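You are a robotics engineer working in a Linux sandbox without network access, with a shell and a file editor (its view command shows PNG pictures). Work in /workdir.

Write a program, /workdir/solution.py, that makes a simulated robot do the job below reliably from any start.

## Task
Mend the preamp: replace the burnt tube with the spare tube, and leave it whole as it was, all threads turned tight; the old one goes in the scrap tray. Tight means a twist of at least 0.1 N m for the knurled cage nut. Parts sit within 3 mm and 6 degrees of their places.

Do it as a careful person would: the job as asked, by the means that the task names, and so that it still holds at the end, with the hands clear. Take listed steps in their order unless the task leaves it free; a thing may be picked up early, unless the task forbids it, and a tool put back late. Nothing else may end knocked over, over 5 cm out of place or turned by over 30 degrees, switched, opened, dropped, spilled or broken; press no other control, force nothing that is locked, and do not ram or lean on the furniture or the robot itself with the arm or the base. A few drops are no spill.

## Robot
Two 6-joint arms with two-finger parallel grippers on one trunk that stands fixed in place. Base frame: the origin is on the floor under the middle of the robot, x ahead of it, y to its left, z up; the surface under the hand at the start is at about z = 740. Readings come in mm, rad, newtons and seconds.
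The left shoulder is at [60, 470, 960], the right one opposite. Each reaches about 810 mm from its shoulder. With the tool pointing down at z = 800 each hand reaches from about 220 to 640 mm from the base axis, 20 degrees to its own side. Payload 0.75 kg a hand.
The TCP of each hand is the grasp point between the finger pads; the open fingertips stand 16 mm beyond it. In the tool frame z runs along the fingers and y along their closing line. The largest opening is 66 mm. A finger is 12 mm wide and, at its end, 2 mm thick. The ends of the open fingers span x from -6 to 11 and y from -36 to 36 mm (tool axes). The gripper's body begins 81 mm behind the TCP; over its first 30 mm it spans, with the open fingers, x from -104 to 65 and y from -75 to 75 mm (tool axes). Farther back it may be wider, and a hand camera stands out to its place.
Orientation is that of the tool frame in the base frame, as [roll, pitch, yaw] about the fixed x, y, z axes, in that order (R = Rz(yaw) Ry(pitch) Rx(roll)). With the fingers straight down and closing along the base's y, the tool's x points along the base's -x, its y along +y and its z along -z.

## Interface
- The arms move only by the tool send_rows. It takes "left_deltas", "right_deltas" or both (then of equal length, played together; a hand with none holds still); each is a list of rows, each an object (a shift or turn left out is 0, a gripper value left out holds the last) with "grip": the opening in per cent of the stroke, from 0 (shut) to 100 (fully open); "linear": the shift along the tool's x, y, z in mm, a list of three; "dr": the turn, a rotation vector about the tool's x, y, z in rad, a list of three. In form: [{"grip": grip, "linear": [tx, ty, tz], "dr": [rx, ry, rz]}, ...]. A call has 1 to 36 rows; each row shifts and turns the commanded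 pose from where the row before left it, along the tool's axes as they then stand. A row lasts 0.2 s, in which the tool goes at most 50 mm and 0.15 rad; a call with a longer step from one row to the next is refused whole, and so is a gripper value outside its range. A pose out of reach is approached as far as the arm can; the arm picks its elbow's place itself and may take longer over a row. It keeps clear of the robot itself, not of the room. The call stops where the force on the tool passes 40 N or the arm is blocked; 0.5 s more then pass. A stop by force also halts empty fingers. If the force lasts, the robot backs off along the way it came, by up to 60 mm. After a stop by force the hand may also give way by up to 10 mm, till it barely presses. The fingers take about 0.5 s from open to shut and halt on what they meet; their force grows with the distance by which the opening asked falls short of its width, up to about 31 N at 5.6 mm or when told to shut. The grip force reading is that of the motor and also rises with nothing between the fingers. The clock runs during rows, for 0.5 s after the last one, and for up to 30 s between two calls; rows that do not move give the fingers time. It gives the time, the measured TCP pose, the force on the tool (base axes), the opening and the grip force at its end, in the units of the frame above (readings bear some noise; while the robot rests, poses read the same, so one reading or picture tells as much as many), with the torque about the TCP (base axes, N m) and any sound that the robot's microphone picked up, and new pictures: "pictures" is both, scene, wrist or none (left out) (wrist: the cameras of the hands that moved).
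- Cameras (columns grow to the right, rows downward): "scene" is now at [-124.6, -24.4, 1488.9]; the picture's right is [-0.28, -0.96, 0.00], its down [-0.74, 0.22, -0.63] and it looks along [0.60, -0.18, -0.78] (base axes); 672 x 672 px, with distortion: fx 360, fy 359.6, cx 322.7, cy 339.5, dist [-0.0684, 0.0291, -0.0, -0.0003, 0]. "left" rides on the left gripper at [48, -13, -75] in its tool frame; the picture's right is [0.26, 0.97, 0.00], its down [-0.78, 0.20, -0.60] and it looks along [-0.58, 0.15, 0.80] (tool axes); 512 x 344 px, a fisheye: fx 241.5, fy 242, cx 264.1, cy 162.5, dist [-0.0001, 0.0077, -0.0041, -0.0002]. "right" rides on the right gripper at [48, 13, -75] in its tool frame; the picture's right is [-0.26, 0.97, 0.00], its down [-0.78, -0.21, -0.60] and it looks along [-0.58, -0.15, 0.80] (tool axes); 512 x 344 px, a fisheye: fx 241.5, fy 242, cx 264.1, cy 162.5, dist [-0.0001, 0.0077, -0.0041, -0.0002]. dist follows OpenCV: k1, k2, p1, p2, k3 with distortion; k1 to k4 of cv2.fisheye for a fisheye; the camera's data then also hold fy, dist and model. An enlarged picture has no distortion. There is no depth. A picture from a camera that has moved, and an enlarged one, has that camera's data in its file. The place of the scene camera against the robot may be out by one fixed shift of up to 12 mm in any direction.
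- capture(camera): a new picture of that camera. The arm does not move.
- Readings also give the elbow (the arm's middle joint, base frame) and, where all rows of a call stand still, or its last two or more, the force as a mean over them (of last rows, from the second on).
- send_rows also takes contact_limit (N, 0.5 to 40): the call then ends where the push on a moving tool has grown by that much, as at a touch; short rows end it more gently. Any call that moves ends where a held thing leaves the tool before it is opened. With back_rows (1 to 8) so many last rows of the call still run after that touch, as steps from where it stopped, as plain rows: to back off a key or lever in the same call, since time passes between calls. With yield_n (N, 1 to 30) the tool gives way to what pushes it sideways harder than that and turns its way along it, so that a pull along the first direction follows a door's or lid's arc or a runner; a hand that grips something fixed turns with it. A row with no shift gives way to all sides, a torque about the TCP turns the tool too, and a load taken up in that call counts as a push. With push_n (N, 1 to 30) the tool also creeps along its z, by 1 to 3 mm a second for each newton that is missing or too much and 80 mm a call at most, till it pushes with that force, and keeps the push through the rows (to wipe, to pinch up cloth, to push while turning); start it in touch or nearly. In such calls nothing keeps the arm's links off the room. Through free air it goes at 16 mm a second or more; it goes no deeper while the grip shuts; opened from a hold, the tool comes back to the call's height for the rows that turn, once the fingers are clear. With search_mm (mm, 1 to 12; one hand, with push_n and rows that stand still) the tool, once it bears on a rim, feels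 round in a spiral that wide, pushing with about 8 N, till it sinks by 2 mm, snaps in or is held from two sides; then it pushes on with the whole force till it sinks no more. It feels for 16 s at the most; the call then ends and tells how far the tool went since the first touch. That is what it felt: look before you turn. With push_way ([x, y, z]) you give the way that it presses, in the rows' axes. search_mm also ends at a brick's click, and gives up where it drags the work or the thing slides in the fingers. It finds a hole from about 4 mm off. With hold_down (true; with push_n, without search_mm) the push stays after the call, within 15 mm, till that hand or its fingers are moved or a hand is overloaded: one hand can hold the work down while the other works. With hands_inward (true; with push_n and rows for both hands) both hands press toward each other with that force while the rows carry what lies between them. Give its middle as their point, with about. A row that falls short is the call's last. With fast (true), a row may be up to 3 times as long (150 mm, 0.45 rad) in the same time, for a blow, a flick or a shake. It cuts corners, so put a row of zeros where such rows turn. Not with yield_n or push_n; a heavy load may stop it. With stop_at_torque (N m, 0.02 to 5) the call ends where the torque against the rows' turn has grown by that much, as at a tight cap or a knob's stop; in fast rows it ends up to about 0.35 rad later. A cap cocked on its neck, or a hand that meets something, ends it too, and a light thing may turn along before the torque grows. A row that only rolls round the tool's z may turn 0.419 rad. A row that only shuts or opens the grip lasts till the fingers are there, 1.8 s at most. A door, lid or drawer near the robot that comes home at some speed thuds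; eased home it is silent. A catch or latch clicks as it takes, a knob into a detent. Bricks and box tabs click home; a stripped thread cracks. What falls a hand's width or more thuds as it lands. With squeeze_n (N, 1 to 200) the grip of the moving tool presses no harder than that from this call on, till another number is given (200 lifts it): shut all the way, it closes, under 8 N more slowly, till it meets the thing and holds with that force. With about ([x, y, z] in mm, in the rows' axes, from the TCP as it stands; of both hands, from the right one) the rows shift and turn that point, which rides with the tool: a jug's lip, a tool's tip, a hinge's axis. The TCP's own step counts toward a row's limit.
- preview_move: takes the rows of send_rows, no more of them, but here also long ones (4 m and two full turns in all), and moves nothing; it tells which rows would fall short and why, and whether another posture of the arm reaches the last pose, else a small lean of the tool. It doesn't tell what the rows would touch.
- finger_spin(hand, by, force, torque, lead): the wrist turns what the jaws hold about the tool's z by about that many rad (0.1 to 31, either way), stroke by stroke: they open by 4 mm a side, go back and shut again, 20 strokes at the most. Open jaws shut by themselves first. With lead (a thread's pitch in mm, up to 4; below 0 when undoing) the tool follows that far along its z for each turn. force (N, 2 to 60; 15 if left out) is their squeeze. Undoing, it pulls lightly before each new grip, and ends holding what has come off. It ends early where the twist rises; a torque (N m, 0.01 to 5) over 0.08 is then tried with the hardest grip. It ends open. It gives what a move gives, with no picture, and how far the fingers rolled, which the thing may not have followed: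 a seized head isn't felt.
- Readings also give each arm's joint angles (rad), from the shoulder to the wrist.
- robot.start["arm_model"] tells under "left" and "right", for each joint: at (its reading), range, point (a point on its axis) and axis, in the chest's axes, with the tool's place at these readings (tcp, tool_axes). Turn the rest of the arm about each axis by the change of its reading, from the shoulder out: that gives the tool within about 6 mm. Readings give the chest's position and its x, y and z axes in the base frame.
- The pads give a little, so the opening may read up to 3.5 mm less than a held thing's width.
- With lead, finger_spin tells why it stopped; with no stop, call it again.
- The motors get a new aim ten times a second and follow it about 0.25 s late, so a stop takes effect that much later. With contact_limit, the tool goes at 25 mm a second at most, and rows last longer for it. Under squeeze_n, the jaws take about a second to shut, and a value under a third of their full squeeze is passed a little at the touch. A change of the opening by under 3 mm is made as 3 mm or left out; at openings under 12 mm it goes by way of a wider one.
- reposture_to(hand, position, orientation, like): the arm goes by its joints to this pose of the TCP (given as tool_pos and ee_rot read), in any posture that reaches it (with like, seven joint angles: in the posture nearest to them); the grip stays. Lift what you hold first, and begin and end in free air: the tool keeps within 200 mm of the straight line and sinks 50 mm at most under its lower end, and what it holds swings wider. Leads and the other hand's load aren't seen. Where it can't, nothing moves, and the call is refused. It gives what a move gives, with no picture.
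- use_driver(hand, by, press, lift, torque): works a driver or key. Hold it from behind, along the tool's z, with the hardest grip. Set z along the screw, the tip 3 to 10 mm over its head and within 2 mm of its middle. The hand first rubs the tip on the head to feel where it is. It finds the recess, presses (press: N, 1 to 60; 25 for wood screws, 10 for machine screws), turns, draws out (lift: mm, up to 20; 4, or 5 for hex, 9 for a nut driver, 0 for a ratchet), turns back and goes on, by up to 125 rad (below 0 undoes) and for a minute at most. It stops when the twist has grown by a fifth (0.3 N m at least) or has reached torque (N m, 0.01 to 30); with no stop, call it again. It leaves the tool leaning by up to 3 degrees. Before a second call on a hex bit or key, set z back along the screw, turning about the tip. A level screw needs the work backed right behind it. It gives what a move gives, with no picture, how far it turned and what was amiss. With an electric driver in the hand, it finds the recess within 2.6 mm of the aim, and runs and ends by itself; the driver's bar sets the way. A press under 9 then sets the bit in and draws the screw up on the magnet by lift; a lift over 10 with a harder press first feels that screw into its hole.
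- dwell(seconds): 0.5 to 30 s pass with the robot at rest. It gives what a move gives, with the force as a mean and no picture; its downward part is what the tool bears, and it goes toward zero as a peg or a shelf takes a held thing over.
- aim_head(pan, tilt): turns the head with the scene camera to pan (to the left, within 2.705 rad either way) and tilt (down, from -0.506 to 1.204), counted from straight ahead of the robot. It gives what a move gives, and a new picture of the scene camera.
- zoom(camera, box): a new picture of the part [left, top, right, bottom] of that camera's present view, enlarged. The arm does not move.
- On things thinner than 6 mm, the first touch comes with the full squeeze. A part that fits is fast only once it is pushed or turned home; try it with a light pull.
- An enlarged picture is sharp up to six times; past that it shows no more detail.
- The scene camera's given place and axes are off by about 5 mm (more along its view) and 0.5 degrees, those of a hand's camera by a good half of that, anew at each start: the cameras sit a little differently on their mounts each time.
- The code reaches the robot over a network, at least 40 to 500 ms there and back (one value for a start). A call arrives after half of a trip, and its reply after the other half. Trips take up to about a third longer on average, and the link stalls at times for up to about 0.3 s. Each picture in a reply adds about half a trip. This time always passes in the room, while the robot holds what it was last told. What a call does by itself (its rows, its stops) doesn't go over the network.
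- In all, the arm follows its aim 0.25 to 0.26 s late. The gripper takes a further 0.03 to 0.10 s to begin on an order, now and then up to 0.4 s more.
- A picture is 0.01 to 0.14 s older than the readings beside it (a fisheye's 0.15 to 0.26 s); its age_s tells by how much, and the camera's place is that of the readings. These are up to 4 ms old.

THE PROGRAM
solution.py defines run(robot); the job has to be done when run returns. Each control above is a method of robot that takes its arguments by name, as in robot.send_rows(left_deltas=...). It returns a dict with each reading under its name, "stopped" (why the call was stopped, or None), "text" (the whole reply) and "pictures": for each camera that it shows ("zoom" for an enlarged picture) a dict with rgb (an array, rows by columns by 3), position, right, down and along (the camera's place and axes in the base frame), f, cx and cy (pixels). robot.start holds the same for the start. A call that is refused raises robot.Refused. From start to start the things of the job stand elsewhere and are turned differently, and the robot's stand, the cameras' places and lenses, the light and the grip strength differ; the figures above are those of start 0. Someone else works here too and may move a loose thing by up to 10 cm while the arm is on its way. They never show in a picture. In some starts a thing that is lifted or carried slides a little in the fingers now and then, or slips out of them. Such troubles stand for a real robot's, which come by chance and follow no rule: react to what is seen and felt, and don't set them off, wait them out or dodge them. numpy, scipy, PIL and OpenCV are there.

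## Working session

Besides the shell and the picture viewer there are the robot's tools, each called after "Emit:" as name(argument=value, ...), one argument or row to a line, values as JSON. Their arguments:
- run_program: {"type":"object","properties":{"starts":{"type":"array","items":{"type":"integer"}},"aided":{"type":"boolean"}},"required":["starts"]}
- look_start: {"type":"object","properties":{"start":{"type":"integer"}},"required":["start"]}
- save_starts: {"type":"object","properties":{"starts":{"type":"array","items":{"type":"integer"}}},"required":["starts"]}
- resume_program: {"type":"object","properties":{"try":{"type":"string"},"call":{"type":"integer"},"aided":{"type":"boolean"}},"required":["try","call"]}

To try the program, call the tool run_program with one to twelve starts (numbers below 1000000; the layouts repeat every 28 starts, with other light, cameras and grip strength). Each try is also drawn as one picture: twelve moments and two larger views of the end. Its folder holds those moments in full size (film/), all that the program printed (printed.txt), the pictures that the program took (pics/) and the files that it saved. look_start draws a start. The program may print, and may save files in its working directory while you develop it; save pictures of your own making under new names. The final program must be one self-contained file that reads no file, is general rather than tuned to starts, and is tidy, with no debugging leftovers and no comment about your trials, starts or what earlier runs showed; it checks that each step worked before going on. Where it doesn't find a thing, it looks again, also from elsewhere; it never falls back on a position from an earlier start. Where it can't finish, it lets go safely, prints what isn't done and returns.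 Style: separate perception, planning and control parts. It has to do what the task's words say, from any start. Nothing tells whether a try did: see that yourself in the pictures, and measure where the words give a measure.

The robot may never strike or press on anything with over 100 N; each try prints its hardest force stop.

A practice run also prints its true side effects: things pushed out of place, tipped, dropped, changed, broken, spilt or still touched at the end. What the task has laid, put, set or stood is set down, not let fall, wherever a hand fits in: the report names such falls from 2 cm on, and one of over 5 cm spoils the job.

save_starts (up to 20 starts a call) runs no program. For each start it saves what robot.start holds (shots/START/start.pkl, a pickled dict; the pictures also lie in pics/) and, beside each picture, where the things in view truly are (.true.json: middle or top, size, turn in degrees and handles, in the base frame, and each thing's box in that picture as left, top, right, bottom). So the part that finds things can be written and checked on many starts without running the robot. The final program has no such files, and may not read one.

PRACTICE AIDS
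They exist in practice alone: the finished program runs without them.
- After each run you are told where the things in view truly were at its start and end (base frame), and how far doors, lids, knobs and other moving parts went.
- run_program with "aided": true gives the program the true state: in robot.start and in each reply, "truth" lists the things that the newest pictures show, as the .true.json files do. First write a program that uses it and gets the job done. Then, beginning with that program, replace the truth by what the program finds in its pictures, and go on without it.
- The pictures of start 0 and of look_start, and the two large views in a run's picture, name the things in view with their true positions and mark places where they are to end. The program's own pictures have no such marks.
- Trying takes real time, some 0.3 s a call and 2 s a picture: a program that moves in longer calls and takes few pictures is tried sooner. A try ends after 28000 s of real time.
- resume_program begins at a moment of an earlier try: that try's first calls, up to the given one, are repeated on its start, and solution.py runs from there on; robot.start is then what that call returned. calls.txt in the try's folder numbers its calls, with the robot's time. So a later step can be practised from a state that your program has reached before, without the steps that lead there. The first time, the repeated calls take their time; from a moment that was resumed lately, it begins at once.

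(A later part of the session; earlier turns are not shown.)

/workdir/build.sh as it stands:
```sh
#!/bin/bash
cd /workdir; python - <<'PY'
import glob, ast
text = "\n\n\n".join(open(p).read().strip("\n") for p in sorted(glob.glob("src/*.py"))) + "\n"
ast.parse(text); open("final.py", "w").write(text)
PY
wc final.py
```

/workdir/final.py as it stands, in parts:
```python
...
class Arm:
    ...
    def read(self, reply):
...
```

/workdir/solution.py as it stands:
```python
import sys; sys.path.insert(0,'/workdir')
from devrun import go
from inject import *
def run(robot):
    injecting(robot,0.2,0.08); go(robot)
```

Emit:
run_program(
  starts=[224,70,71,73,74,47,76,49,78,79,80,81],
  aided=true,
)

```text
start 224: the program ran to its end; ended at 1537 s after 989 calls; force stops 0; side effects: none; picture: runs/053_start224/film.png
truly, at the start (base frame, mm): clamp bar middle [357.0, -40.0, 868.0], turned -90.0 degrees; tube cage middle [357.0, -40.0, 841.0], turned -90.0 degrees; left tube middle [357.0, 7.0, 830.0], turned -90.0 degrees; spare tube middle [206.0, 57.0, 754.0], turned 8.0 degrees; right tube middle [357.0, -87.0, 830.0], turned -90.0 degrees; knurled cage nut middle [357.0, 48.0, 881.0], turned -90.0 degrees; knurled cage nut middle [357.0, -128.0, 881.0], turned -90.0 degrees; burnt tube middle [357.0, -40.0, 830.0], turned -90.0 degrees; scrap tray top [463.0, -255.0, 744.0], turned -96.0 degrees; tube preamp middle [395.0, -40.0, 811.0], turned -90.0 degrees; tube stand middle [429.0, 227.0, 749.0], turned -117.0 degrees; preamp leaflet middle [670.0, 56.0, 873.0], turned -102.0 degrees; scrap tray middle [463.0, -255.0, 753.0], turned -96.0 degrees
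truly, at the end (base frame, mm): clamp bar middle [356.0, -39.0, 868.0], turned -91.0 degrees; tube cage middle [356.0, -39.0, 841.0], turned -91.0 degrees; left tube middle [357.0, 8.0, 830.0], turned -90.0 degrees; spare tube middle [356.0, -39.0, 830.0], turned -152.0 degrees; right tube middle [356.0, -86.0, 830.0], turned -90.0 degrees; knurled cage nut middle [357.0, 49.0, 881.0], turned -34.0 degrees; knurled cage nut middle [356.0, -127.0, 881.0], turned 138.0 degrees; burnt tube middle [467.0, -252.0, 758.0], turned -8.0 degrees; scrap tray top [463.0, -255.0, 744.0], turned -96.0 degrees; purple t-shirt middle [392.0, 634.0, 766.0], its own corners (two of the hem, then the upper outer ends) [[410.0, 626.0, 741.0], [376.0, 685.0, 741.0], [354.0, 721.0, 745.0], [458.0, 561.0, 741.0]], the middle of its top edge [391.0, 749.0, 741.0], 24% lying open
take the right nut off: the right nut has been dropped on purpose.
screw the right nut tight: the thread of the right nut does not ta
screw the right nut tight: the thread of the right nut does not ta
LEFT 0

start 70: the program ran to its end; ended at 644 s after 389 calls; force stops 0; side effects: none; picture: runs/053_start70/film.png
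truly, at the start (base frame, mm): clamp bar middle [457.0, 110.0, 868.0], turned -90.0 degrees; tube cage middle [457.0, 110.0, 841.0], turned -90.0 degrees; left tube middle [457.0, 157.0, 830.0], turned -90.0 degrees; spare tube middle [419.0, 290.0, 754.0], turned 111.0 degrees; right tube middle [457.0, 63.0, 830.0], turned -90.0 degrees; knurled cage nut middle [457.0, 198.0, 881.0], turned -90.0 degrees; knurled cage nut middle [457.0, 22.0, 881.0], turned -90.0 degrees; burnt tube middle [457.0, 110.0, 830.0], turned -90.0 degrees; scrap tray top [416.0, -148.0, 744.0], turned -93.0 degrees; tube stand middle [311.0, 237.0, 749.0], turned -96.0 degrees; scrap tray middle [416.0, -148.0, 753.0], turned -93.0 degrees; tube preamp middle [495.0, 110.0, 811.0], turned -90.0 degrees
truly, at the end (base frame, mm): 
take the right nut off: the right nut has been dropped on purpose.
take the clamp bar off: the clamp bar has been dropped on purpose.
take the clamp bar off: no hand can carry the clamp bar.
take the clamp bar off: no hand can carry the clamp bar.
take the clamp bar off: no hand can carry the clamp bar.
take the clamp bar off: no hand can carry the clamp bar.
LEFT 7

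start 71: the program ran to its end; ended at 1127 s after 754 calls; force stops 0; side effects: none; picture: runs/053_start71/film.png
truly, at the start (base frame, mm): clamp bar middle [407.0, 10.0, 868.0], turned -90.0 degrees; tube cage middle [407.0, 10.0, 841.0], turned -90.0 degrees; left tube middle [407.0, 57.0, 830.0], turned -90.0 degrees; spare tube middle [303.0, 150.0, 754.0], turned -62.0 degrees; right tube middle [407.0, -37.0, 830.0], turned -90.0 degrees; knurled cage nut middle [407.0, 98.0, 881.0], turned -90.0 degrees; knurled cage nut middle [407.0, -78.0, 881.0], turned -90.0 degrees; burnt tube middle [407.0, 10.0, 830.0], turned -90.0 degrees; scrap tray top [557.0, -191.0, 744.0], turned -82.0 degrees; tube stand middle [341.0, 272.0, 749.0], turned -53.0 degrees; tube preamp middle [445.0, 10.0, 811.0], turned -90.0 degrees; scrap tray middle [557.0, -191.0, 753.0], turned -82.0 degrees
truly, at the end (base frame, mm): clamp bar middle [407.0, 10.0, 868.0], turned -91.0 degrees; tube cage middle [406.0, 11.0, 841.0], turned -90.0 degrees; left tube middle [407.0, 57.0, 830.0], turned -90.0 degrees; spare tube middle [407.0, 10.0, 830.0], turned 154.0 degrees; right tube middle [406.0, -37.0, 830.0], turned -90.0 degrees; knurled cage nut middle [407.0, 98.0, 881.0], turned -39.0 degrees; knurled cage nut middle [406.0, -78.0, 881.0], turned -64.0 degrees; burnt tube middle [558.0, -188.0, 758.0], turned -19.0 degrees; scrap tray top [556.0, -191.0, 744.0], turned -82.0 degrees; purple t-shirt middle [442.0, 684.0, 766.0], its own corners (two of the hem, then the upper outer ends) [[460.0, 676.0, 741.0], [426.0, 735.0, 741.0], [404.0, 771.0, 745.0], [508.0, 611.0, 741.0]], the middle of its top edge [442.0, 799.0, 741.0], 24% lying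 open; tube stand middle [341.0, 272.0, 749.0], turned -53.0 degrees
take the right nut off: the right nut has been dropped on purpose.
take the cage off: the cage has been dropped on purpose.
LEFT 0

start 73: the program ran to its end; ended at 1525 s after 897 calls; force stops 0; side effects: none; picture: runs/053_start73/film.png
truly, at the start (base frame, mm): clamp bar middle [407.0, -40.0, 868.0], turned -90.0 degrees; tube cage middle [407.0, -40.0, 841.0], turned -90.0 degrees; left tube middle [407.0, 7.0, 830.0], turned -90.0 degrees; spare tube middle [500.0, 149.0, 754.0], turned 136.0 degrees; right tube middle [407.0, -87.0, 830.0], turned -90.0 degrees; knurled cage nut middle [407.0, 48.0, 881.0], turned -90.0 degrees; knurled cage nut middle [407.0, -128.0, 881.0], turned -90.0 degrees; burnt tube middle [407.0, -40.0, 830.0], turned -90.0 degrees; scrap tray top [483.0, -304.0, 744.0], turned -96.0 degrees; tube stand middle [343.0, 133.0, 749.0], turned -126.0 degrees; tube preamp middle [445.0, -40.0, 811.0], turned -90.0 degrees; scrap tray middle [483.0, -304.0, 753.0], turned -96.0 degrees
truly, at the end (base frame, mm): clamp bar middle [406.0, -40.0, 868.0], turned -91.0 degrees; tube cage middle [406.0, -40.0, 841.0], turned -90.0 degrees; left tube middle [406.0, 7.0, 830.0], turned -90.0 degrees; spare tube middle [406.0, -40.0, 830.0], turned 158.0 degrees; right tube middle [406.0, -87.0, 830.0], turned -90.0 degrees; knurled cage nut middle [407.0, 48.0, 881.0], turned -32.0 degrees; knurled cage nut middle [406.0, -128.0, 881.0], turned -74.0 degrees; burnt tube middle [484.0, -303.0, 758.0], turned -4.0 degrees; scrap tray top [483.0, -304.0, 744.0], turned -96.0 degrees; purple t-shirt middle [442.0, 634.0, 766.0], its own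 corners (two of the hem, then the upper outer ends) [[460.0, 626.0, 741.0], [426.0, 685.0, 741.0], [404.0, 721.0, 745.0], [508.0, 561.0, 741.0]], the middle of its top edge [442.0, 749.0, 741.0], 24% lying open
take the right nut off: the right nut has been dropped on purpose.
take the cage off: the cage has been dropped on purpose.
lay the burnt tube in the scrap tray: the burnt tube has been drop
screw the left nut tight: the left nut has been dropped on purpose
screw the right nut tight: the right nut has slipped out of the fi
LEFT 0

start 74: the program ran to its end; ended at 1363 s after 879 calls; force stops 0; side effects: none; picture: runs/053_start74/film.png
truly, at the start (base frame, mm): clamp bar middle [407.0, 10.0, 868.0], turned -90.0 degrees; tube cage middle [407.0, 10.0, 841.0], turned -90.0 degrees; left tube middle [407.0, 57.0, 830.0], turned -90.0 degrees; spare tube middle [290.0, 90.0, 754.0], turned 25.0 degrees; right tube middle [407.0, -37.0, 830.0], turned -90.0 degrees; knurled cage nut middle [407.0, 98.0, 881.0], turned -90.0 degrees; knurled cage nut middle [407.0, -78.0, 881.0], turned -90.0 degrees; burnt tube middle [407.0, 10.0, 830.0], turned -90.0 degrees; scrap tray top [443.0, -256.0, 744.0], turned -115.0 degrees; tube stand middle [378.0, 208.0, 749.0], turned -77.0 degrees; tube preamp middle [445.0, 10.0, 811.0], turned -90.0 degrees; scrap tray middle [443.0, -256.0, 753.0], turned -115.0 degrees; preamp leaflet middle [702.0, -19.0, 873.0], turned -74.0 degrees
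truly, at the end (base frame, mm): clamp bar middle [407.0, 11.0, 868.0], turned -90.0 degrees; tube cage middle [407.0, 11.0, 841.0], turned -91.0 degrees; left tube middle [407.0, 57.0, 830.0], turned -90.0 degrees; spare tube middle [407.0, 10.0, 830.0], turned 142.0 degrees; right tube middle [407.0, -37.0, 830.0], turned -90.0 degrees; knurled cage nut middle [407.0, 98.0, 881.0], turned -172.0 degrees; knurled cage nut middle [406.0, -78.0, 881.0], turned 33.0 degrees; burnt tube middle [450.0, -249.0, 758.0], turned -16.0 degrees; scrap tray top [443.0, -256.0, 744.0], turned -115.0 degrees; purple t-shirt middle [442.0, 684.0, 766.0], its own corners (two of the hem, then the upper outer ends) [[460.0, 676.0, 741.0], [426.0, 735.0, 741.0], [404.0, 771.0, 745.0], [508.0, 611.0, 741.0]], the middle of its top edge [442.0, 799.0, 741.0], 24% lying open
take the left nut off: the left nut has slipped out of the fingers
screw the left nut tight: the thread of the left nut does not take
LEFT 0

start 47: the program ran to its end; ended at 1521 s after 897 calls; force stops 0; side effects: none; picture: runs/053_start47/film.png
truly, at the start (base frame, mm): clamp bar middle [457.0, 160.0, 868.0], turned -90.0 degrees; tube cage middle [457.0, 160.0, 841.0], turned -90.0 degrees; left tube middle [457.0, 207.0, 830.0], turned -90.0 degrees; spare tube middle [468.0, 463.0, 754.0], turned -97.0 degrees; right tube middle [457.0, 113.0, 830.0], turned -90.0 degrees; knurled cage nut middle [457.0, 248.0, 881.0], turned -90.0 degrees; knurled cage nut middle [457.0, 72.0, 881.0], turned -90.0 degrees; burnt tube middle [457.0, 160.0, 830.0], turned -90.0 degrees; scrap tray top [440.0, -87.0, 744.0], turned -81.0 degrees; tube stand middle [342.0, 325.0, 749.0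], turned -129.0 degrees; tube preamp middle [495.0, 160.0, 811.0], turned -90.0 degrees; scrap tray middle [440.0, -87.0, 753.0], turned -81.0 degrees
truly, at the end (base frame, mm): clamp bar middle [454.0, 162.0, 868.0], turned -92.0 degrees; tube cage middle [455.0, 162.0, 841.0], turned -92.0 degrees; left tube middle [456.0, 209.0, 830.0], turned -92.0 degrees; spare tube middle [454.0, 162.0, 830.0], turned 152.0 degrees; right tube middle [453.0, 115.0, 830.0], turned -92.0 degrees; knurled cage nut middle [457.0, 250.0, 881.0], turned -11.0 degrees; knurled cage nut middle [451.0, 74.0, 881.0], turned 3.0 degrees; burnt tube middle [443.0, -98.0, 758.0], turned 24.0 degrees; scrap tray top [440.0, -87.0, 744.0], turned -81.0 degrees; tube stand middle [342.0, 325.0, 749.0], turned -129.0 degrees
take the cage off: the cage has been dropped on purpose.
lay the burnt tube in the scrap tray: the burnt tube has been drop
fit the clamp bar: the clamp bar has been dropped on purpose.
fit the cage: the cage has been dropped on purpose.
LEFT 0

start 76: the program ran to its end; ended at 1110 s after 731 calls; force stops 0; side effects: none; picture: runs/053_start76/film.png
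truly, at the start (base frame, mm): clamp bar middle [407.0, 60.0, 868.0], turned -90.0 degrees; tube cage middle [407.0, 60.0, 841.0], turned -90.0 degrees; left tube middle [407.0, 107.0, 830.0], turned -90.0 degrees; spare tube middle [464.0, 243.0, 754.0], turned -26.0 degrees; right tube middle [407.0, 13.0, 830.0], turned -90.0 degrees; knurled cage nut middle [407.0, 148.0, 881.0], turned -90.0 degrees; knurled cage nut middle [407.0, -28.0, 881.0], turned -90.0 degrees; burnt tube middle [407.0, 60.0, 830.0], turned -90.0 degrees; scrap tray top [372.0, -146.0, 744.0], turned -98.0 degrees; tube stand middle [290.0, 193.0, 749.0], turned -66.0 degrees; tube preamp middle [445.0, 60.0, 811.0], turned -90.0 degrees; scrap tray middle [372.0, -146.0, 753.0], turned -98.0 degrees; preamp leaflet middle [699.0, -11.0, 873.0], turned -105.0 degrees
truly, at the end (base frame, mm): clamp bar middle [406.0, 61.0, 868.0], turned -90.0 degrees; tube cage middle [406.0, 60.0, 841.0], turned -90.0 degrees; left tube middle [407.0, 107.0, 830.0], turned -90.0 degrees; spare tube middle [407.0, 60.0, 830.0], turned 168.0 degrees; right tube middle [407.0, 13.0, 830.0], turned -90.0 degrees; knurled cage nut middle [407.0, 148.0, 881.0], turned -22.0 degrees; knurled cage nut middle [407.0, -28.0, 881.0], turned -56.0 degrees; burnt tube middle [370.0, -136.0, 758.0], turned -169.0 degrees; scrap tray top [372.0, -146.0, 744.0], turned -98.0 degrees; purple t-shirt middle [442.0, 734.0, 766.0], its own corners (two of the hem, then the upper outer ends) [[460.0, 726.0, 741.0], [425.0, 785.0, 741.0], [404.0, 821.0, 745.0], [508.0, 661.0, 741.0]], the middle of its top edge [441.0, 849.0, 741.0], 24% lying open
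take the cage off: the cage has been dropped on purpose.
LEFT 0

start 49: the program ran to its end; ended at 2018 s after 1251 calls; force stops 0; side effects: none; picture: runs/053_start49/film.png
truly, at the start (base frame, mm): clamp bar middle [507.0, 160.0, 868.0], turned -90.0 degrees; tube cage middle [507.0, 160.0, 841.0], turned -90.0 degrees; left tube middle [507.0, 207.0, 830.0], turned -90.0 degrees; spare tube middle [492.0, 347.0, 754.0], turned 71.0 degrees; right tube middle [507.0, 113.0, 830.0], turned -90.0 degrees; knurled cage nut middle [507.0, 248.0, 881.0], turned -90.0 degrees; knurled cage nut middle [507.0, 72.0, 881.0], turned -90.0 degrees; burnt tube middle [507.0, 160.0, 830.0], turned -90.0 degrees; scrap tray top [550.0, -93.0, 744.0], turned -97.0 degrees; tube stand middle [363.0, 317.0, 749.0], turned -111.0 degrees; tube preamp middle [545.0, 160.0, 811.0], turned -90.0 degrees; scrap tray middle [550.0, -93.0, 753.0], turned -97.0 degrees
truly, at the end (base frame, mm): clamp bar middle [469.0, 491.0, 744.0], turned -180.0 degrees; tube cage middle [470.0, 639.0, 790.0], turned -179.0 degrees; left tube middle [507.0, 208.0, 830.0], turned -91.0 degrees; spare tube middle [492.0, 347.0, 754.0], turned 71.0 degrees; right tube middle [506.0, 114.0, 830.0], turned -91.0 degrees; knurled cage nut middle [383.0, 102.0, 746.0], turned 66.0 degrees; knurled cage nut middle [382.0, 193.0, 746.0], turned 103.0 degrees; burnt tube middle [542.0, 127.0, 806.0], turned -132.0 degrees; scrap tray top [550.0, -93.0, 744.0], turned -97.0 degrees; tube stand middle [363.0, 317.0, 749.0], turned -111.0 degrees
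lay the burnt tube in the scrap tray: the burnt tube has slipped o
lay the burnt tube in the scrap tray: the burnt tube is not betwee
lay the burnt tube in the scrap tray: the burnt tube is not where 
lay the burnt tube in the scrap tray: the burnt tube is not where 
find where the burnt tube fell: the burnt tube was not found.
find where the burnt tube fell: the burnt tube was not found.
LEFT 7

start 78: the program ran to its end; ended at 1470 s after 949 calls; force stops 0; side effects: none; picture: runs/053_start78/film.png
truly, at the start (base frame, mm): clamp bar middle [407.0, 60.0, 868.0], turned -90.0 degrees; tube cage middle [407.0, 60.0, 841.0], turned -90.0 degrees; left tube middle [407.0, 107.0, 830.0], turned -90.0 degrees; spare tube middle [292.0, 197.0, 754.0], turned -48.0 degrees; right tube middle [407.0, 13.0, 830.0], turned -90.0 degrees; knurled cage nut middle [407.0, 148.0, 881.0], turned -90.0 degrees; knurled cage nut middle [407.0, -28.0, 881.0], turned -90.0 degrees; burnt tube middle [407.0, 60.0, 830.0], turned -90.0 degrees; scrap tray top [427.0, -158.0, 744.0], turned -84.0 degrees; tube preamp middle [445.0, 60.0, 811.0], turned -90.0 degrees; tube stand middle [396.0, 325.0, 749.0], turned -63.0 degrees; scrap tray middle [427.0, -158.0, 753.0], turned -84.0 degrees; preamp leaflet middle [695.0, 98.0, 873.0], turned -93.0 degrees
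truly, at the end (base frame, mm): clamp bar middle [405.0, 60.0, 868.0], turned -90.0 degrees; tube cage middle [405.0, 61.0, 841.0], turned -90.0 degrees; left tube middle [406.0, 107.0, 830.0], turned -90.0 degrees; spare tube middle [406.0, 60.0, 830.0], turned 166.0 degrees; right tube middle [405.0, 13.0, 830.0], turned -90.0 degrees; knurled cage nut middle [406.0, 148.0, 881.0], turned -8.0 degrees; knurled cage nut middle [405.0, -28.0, 881.0], turned -32.0 degrees; burnt tube middle [428.0, -157.0, 758.0], turned -170.0 degrees; scrap tray top [427.0, -158.0, 744.0], turned -84.0 degrees; purple t-shirt middle [442.0, 734.0, 766.0], its own corners (two of the hem, then the upper outer ends) [[460.0, 726.0, 741.0], [426.0, 785.0, 741.0], [404.0, 821.0, 745.0], [508.0, 661.0, 741.0]], the middle of its top edge [442.0, 849.0, 741.0], 24% lying open; tube stand middle [396.0, 325.0, 749.0], turned -63.0 degrees
take the left nut off: the left nut has been dropped on purpose.
take the clamp bar off: the clamp bar has been dropped on purpose.
lay the burnt tube in the scrap tray: the burnt tube has been drop
screw the left nut tight: the thread of the left nut does not take
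LEFT 0

start 79: the program ran to its end; ended at 1299 s after 793 calls; force stops 0; side effects: none; picture: runs/053_start79/film.png
truly, at the start (base frame, mm): clamp bar middle [407.0, 60.0, 868.0], turned -90.0 degrees; tube cage middle [407.0, 60.0, 841.0], turned -90.0 degrees; left tube middle [407.0, 107.0, 830.0], turned -90.0 degrees; spare tube middle [471.0, 243.0, 754.0], turned -115.0 degrees; right tube middle [407.0, 13.0, 830.0], turned -90.0 degrees; knurled cage nut middle [407.0, 148.0, 881.0], turned -90.0 degrees; knurled cage nut middle [407.0, -28.0, 881.0], turned -90.0 degrees; burnt tube middle [407.0, 60.0, 830.0], turned -90.0 degrees; scrap tray top [412.0, -162.0, 744.0], turned 30.0 degrees; tube preamp middle [445.0, 60.0, 811.0], turned -90.0 degrees; scrap tray middle [412.0, -162.0, 753.0], turned 30.0 degrees; tube stand middle [323.0, 282.0, 749.0], turned -81.0 degrees; preamp leaflet middle [732.0, 146.0, 873.0], turned -106.0 degrees
truly, at the end (base frame, mm): clamp bar middle [407.0, 61.0, 868.0], turned -91.0 degrees; tube cage middle [407.0, 61.0, 841.0], turned -91.0 degrees; left tube middle [407.0, 108.0, 830.0], turned -91.0 degrees; spare tube middle [407.0, 61.0, 830.0], turned 153.0 degrees; right tube middle [406.0, 14.0, 830.0], turned -91.0 degrees; knurled cage nut middle [408.0, 149.0, 881.0], turned 137.0 degrees; knurled cage nut middle [406.0, -27.0, 881.0], turned -30.0 degrees; burnt tube middle [421.0, -167.0, 758.0], turned -96.0 degrees; scrap tray top [413.0, -162.0, 744.0], turned 30.0 degrees; purple t-shirt middle [442.0, 734.0, 766.0], its own corners (two of the hem, then the upper outer ends) [[460.0, 726.0, 741.0], [426.0, 785.0, 741.0], [404.0, 821.0, 745.0], [508.0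, 661.0, 741.0]], the middle of its top edge [442.0, 849.0, 741.0], 24% lying open; tube stand middle [323.0, 282.0, 749.0], turned -81.0 degrees
take the cage off: the cage has been dropped on purpose.
LEFT 0

start 80: the program ran to its end; ended at 1500 s after 876 calls; force stops 0; side effects: none; picture: runs/053_start80/film.png
truly, at the start (base frame, mm): clamp bar middle [407.0, -40.0, 868.0], turned -90.0 degrees; tube cage middle [407.0, -40.0, 841.0], turned -90.0 degrees; left tube middle [407.0, 7.0, 830.0], turned -90.0 degrees; spare tube middle [314.0, 225.0, 754.0], turned -60.0 degrees; right tube middle [407.0, -87.0, 830.0], turned -90.0 degrees; knurled cage nut middle [407.0, 48.0, 881.0], turned -90.0 degrees; knurled cage nut middle [407.0, -128.0, 881.0], turned -90.0 degrees; burnt tube middle [407.0, -40.0, 830.0], turned -90.0 degrees; scrap tray top [398.0, -252.0, 744.0], turned -59.0 degrees; tube stand middle [288.0, 74.0, 749.0], turned -88.0 degrees; tube preamp middle [445.0, -40.0, 811.0], turned -90.0 degrees; scrap tray middle [398.0, -252.0, 753.0], turned -59.0 degrees
truly, at the end (base frame, mm): clamp bar middle [406.0, -39.0, 868.0], turned -90.0 degrees; tube cage middle [406.0, -40.0, 841.0], turned -91.0 degrees; left tube middle [406.0, 7.0, 830.0], turned -90.0 degrees; spare tube middle [406.0, -40.0, 830.0], turned 159.0 degrees; right tube middle [406.0, -87.0, 830.0], turned -90.0 degrees; knurled cage nut middle [407.0, 48.0, 881.0], turned -23.0 degrees; knurled cage nut middle [406.0, -128.0, 881.0], turned 176.0 degrees; burnt tube middle [401.0, -250.0, 758.0], turned 27.0 degrees; scrap tray top [398.0, -252.0, 744.0], turned -59.0 degrees; purple t-shirt middle [442.0, 634.0, 766.0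], its own corners (two of the hem, then the upper outer ends) [[460.0, 626.0, 741.0], [426.0, 685.0, 741.0], [404.0, 721.0, 745.0], [508.0, 561.0, 741.0]], the middle of its top edge [441.0, 749.0, 741.0], 24% lying open
take the right nut off: the right nut has been dropped on purpose.
take the cage off: the cage has been dropped on purpose.
fit the cage: the cage has slipped out of the fingers.
LEFT 0

start 81: the program ran to its end; ended at 1331 s after 764 calls; force stops 0; side effects: none; picture: runs/053_start81/film.png
truly, at the start (base frame, mm): clamp bar middle [407.0, 60.0, 868.0], turned -90.0 degrees; tube cage middle [407.0, 60.0, 841.0], turned -90.0 degrees; left tube middle [407.0, 107.0, 830.0], turned -90.0 degrees; spare tube middle [295.0, 371.0, 754.0], turned 21.0 degrees; right tube middle [407.0, 13.0, 830.0], turned -90.0 degrees; knurled cage nut middle [407.0, 148.0, 881.0], turned -90.0 degrees; knurled cage nut middle [407.0, -28.0, 881.0], turned -90.0 degrees; burnt tube middle [407.0, 60.0, 830.0], turned -90.0 degrees; scrap tray top [383.0, -164.0, 744.0], turned -83.0 degrees; tube stand middle [352.0, 246.0, 749.0], turned -110.0 degrees; tube preamp middle [445.0, 60.0, 811.0], turned -90.0 degrees; scrap tray middle [383.0, -164.0, 753.0], turned -83.0 degrees
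truly, at the end (base frame, mm): clamp bar middle [406.0, 61.0, 868.0], turned -90.0 degrees; tube cage middle [405.0, 61.0, 841.0], turned -90.0 degrees; left tube middle [405.0, 108.0, 830.0], turned -90.0 degrees; spare tube middle [406.0, 61.0, 830.0], turned 163.0 degrees; right tube middle [406.0, 14.0, 830.0], turned -90.0 degrees; knurled cage nut middle [405.0, 149.0, 881.0], turned 31.0 degrees; knurled cage nut middle [406.0, -27.0, 881.0], turned -31.0 degrees; burnt tube middle [377.0, -160.0, 758.0], turned -169.0 degrees; scrap tray top [383.0, -164.0, 744.0], turned -83.0 degrees; purple t-shirt middle [442.0, 734.0, 766.0], its own corners (two of the hem, then the upper outer ends) [[460.0, 726.0, 741.0], [426.0, 785.0, 741.0], [404.0, 821.0, 745.0], [508.0, 661.0, 741.0]], the middle of its top edge [442.0, 849.0, 741.0], 24% lying open
lay the burnt tube in the scrap tray: the burnt tube has been drop
screw the right nut tight: the right nut has been dropped on purpo
LEFT 0
```

```bash
cd /workdir && ./build.sh && cp final.py solution.py && wc -l solution.py && python -c "import ast;ast.parse(open('solution.py').read());print('ok')" && ls runs | tail -30
```

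```text
  2806  16266 138044 final.py
2806 solution.py
ok
050_start25
051_start15
051_start19
051_start205
051_start22
051_start23
051_start24
051_start25
052_start122
052_start124
052_start205
052_start22
052_start233
052_start237
052_start42
052_start44
052_start47
052_start49
053_start224
053_start47
053_start49
053_start70
053_start71
053_start73
053_start74
053_start76
053_start78
053_start79
053_start80
053_start81
```

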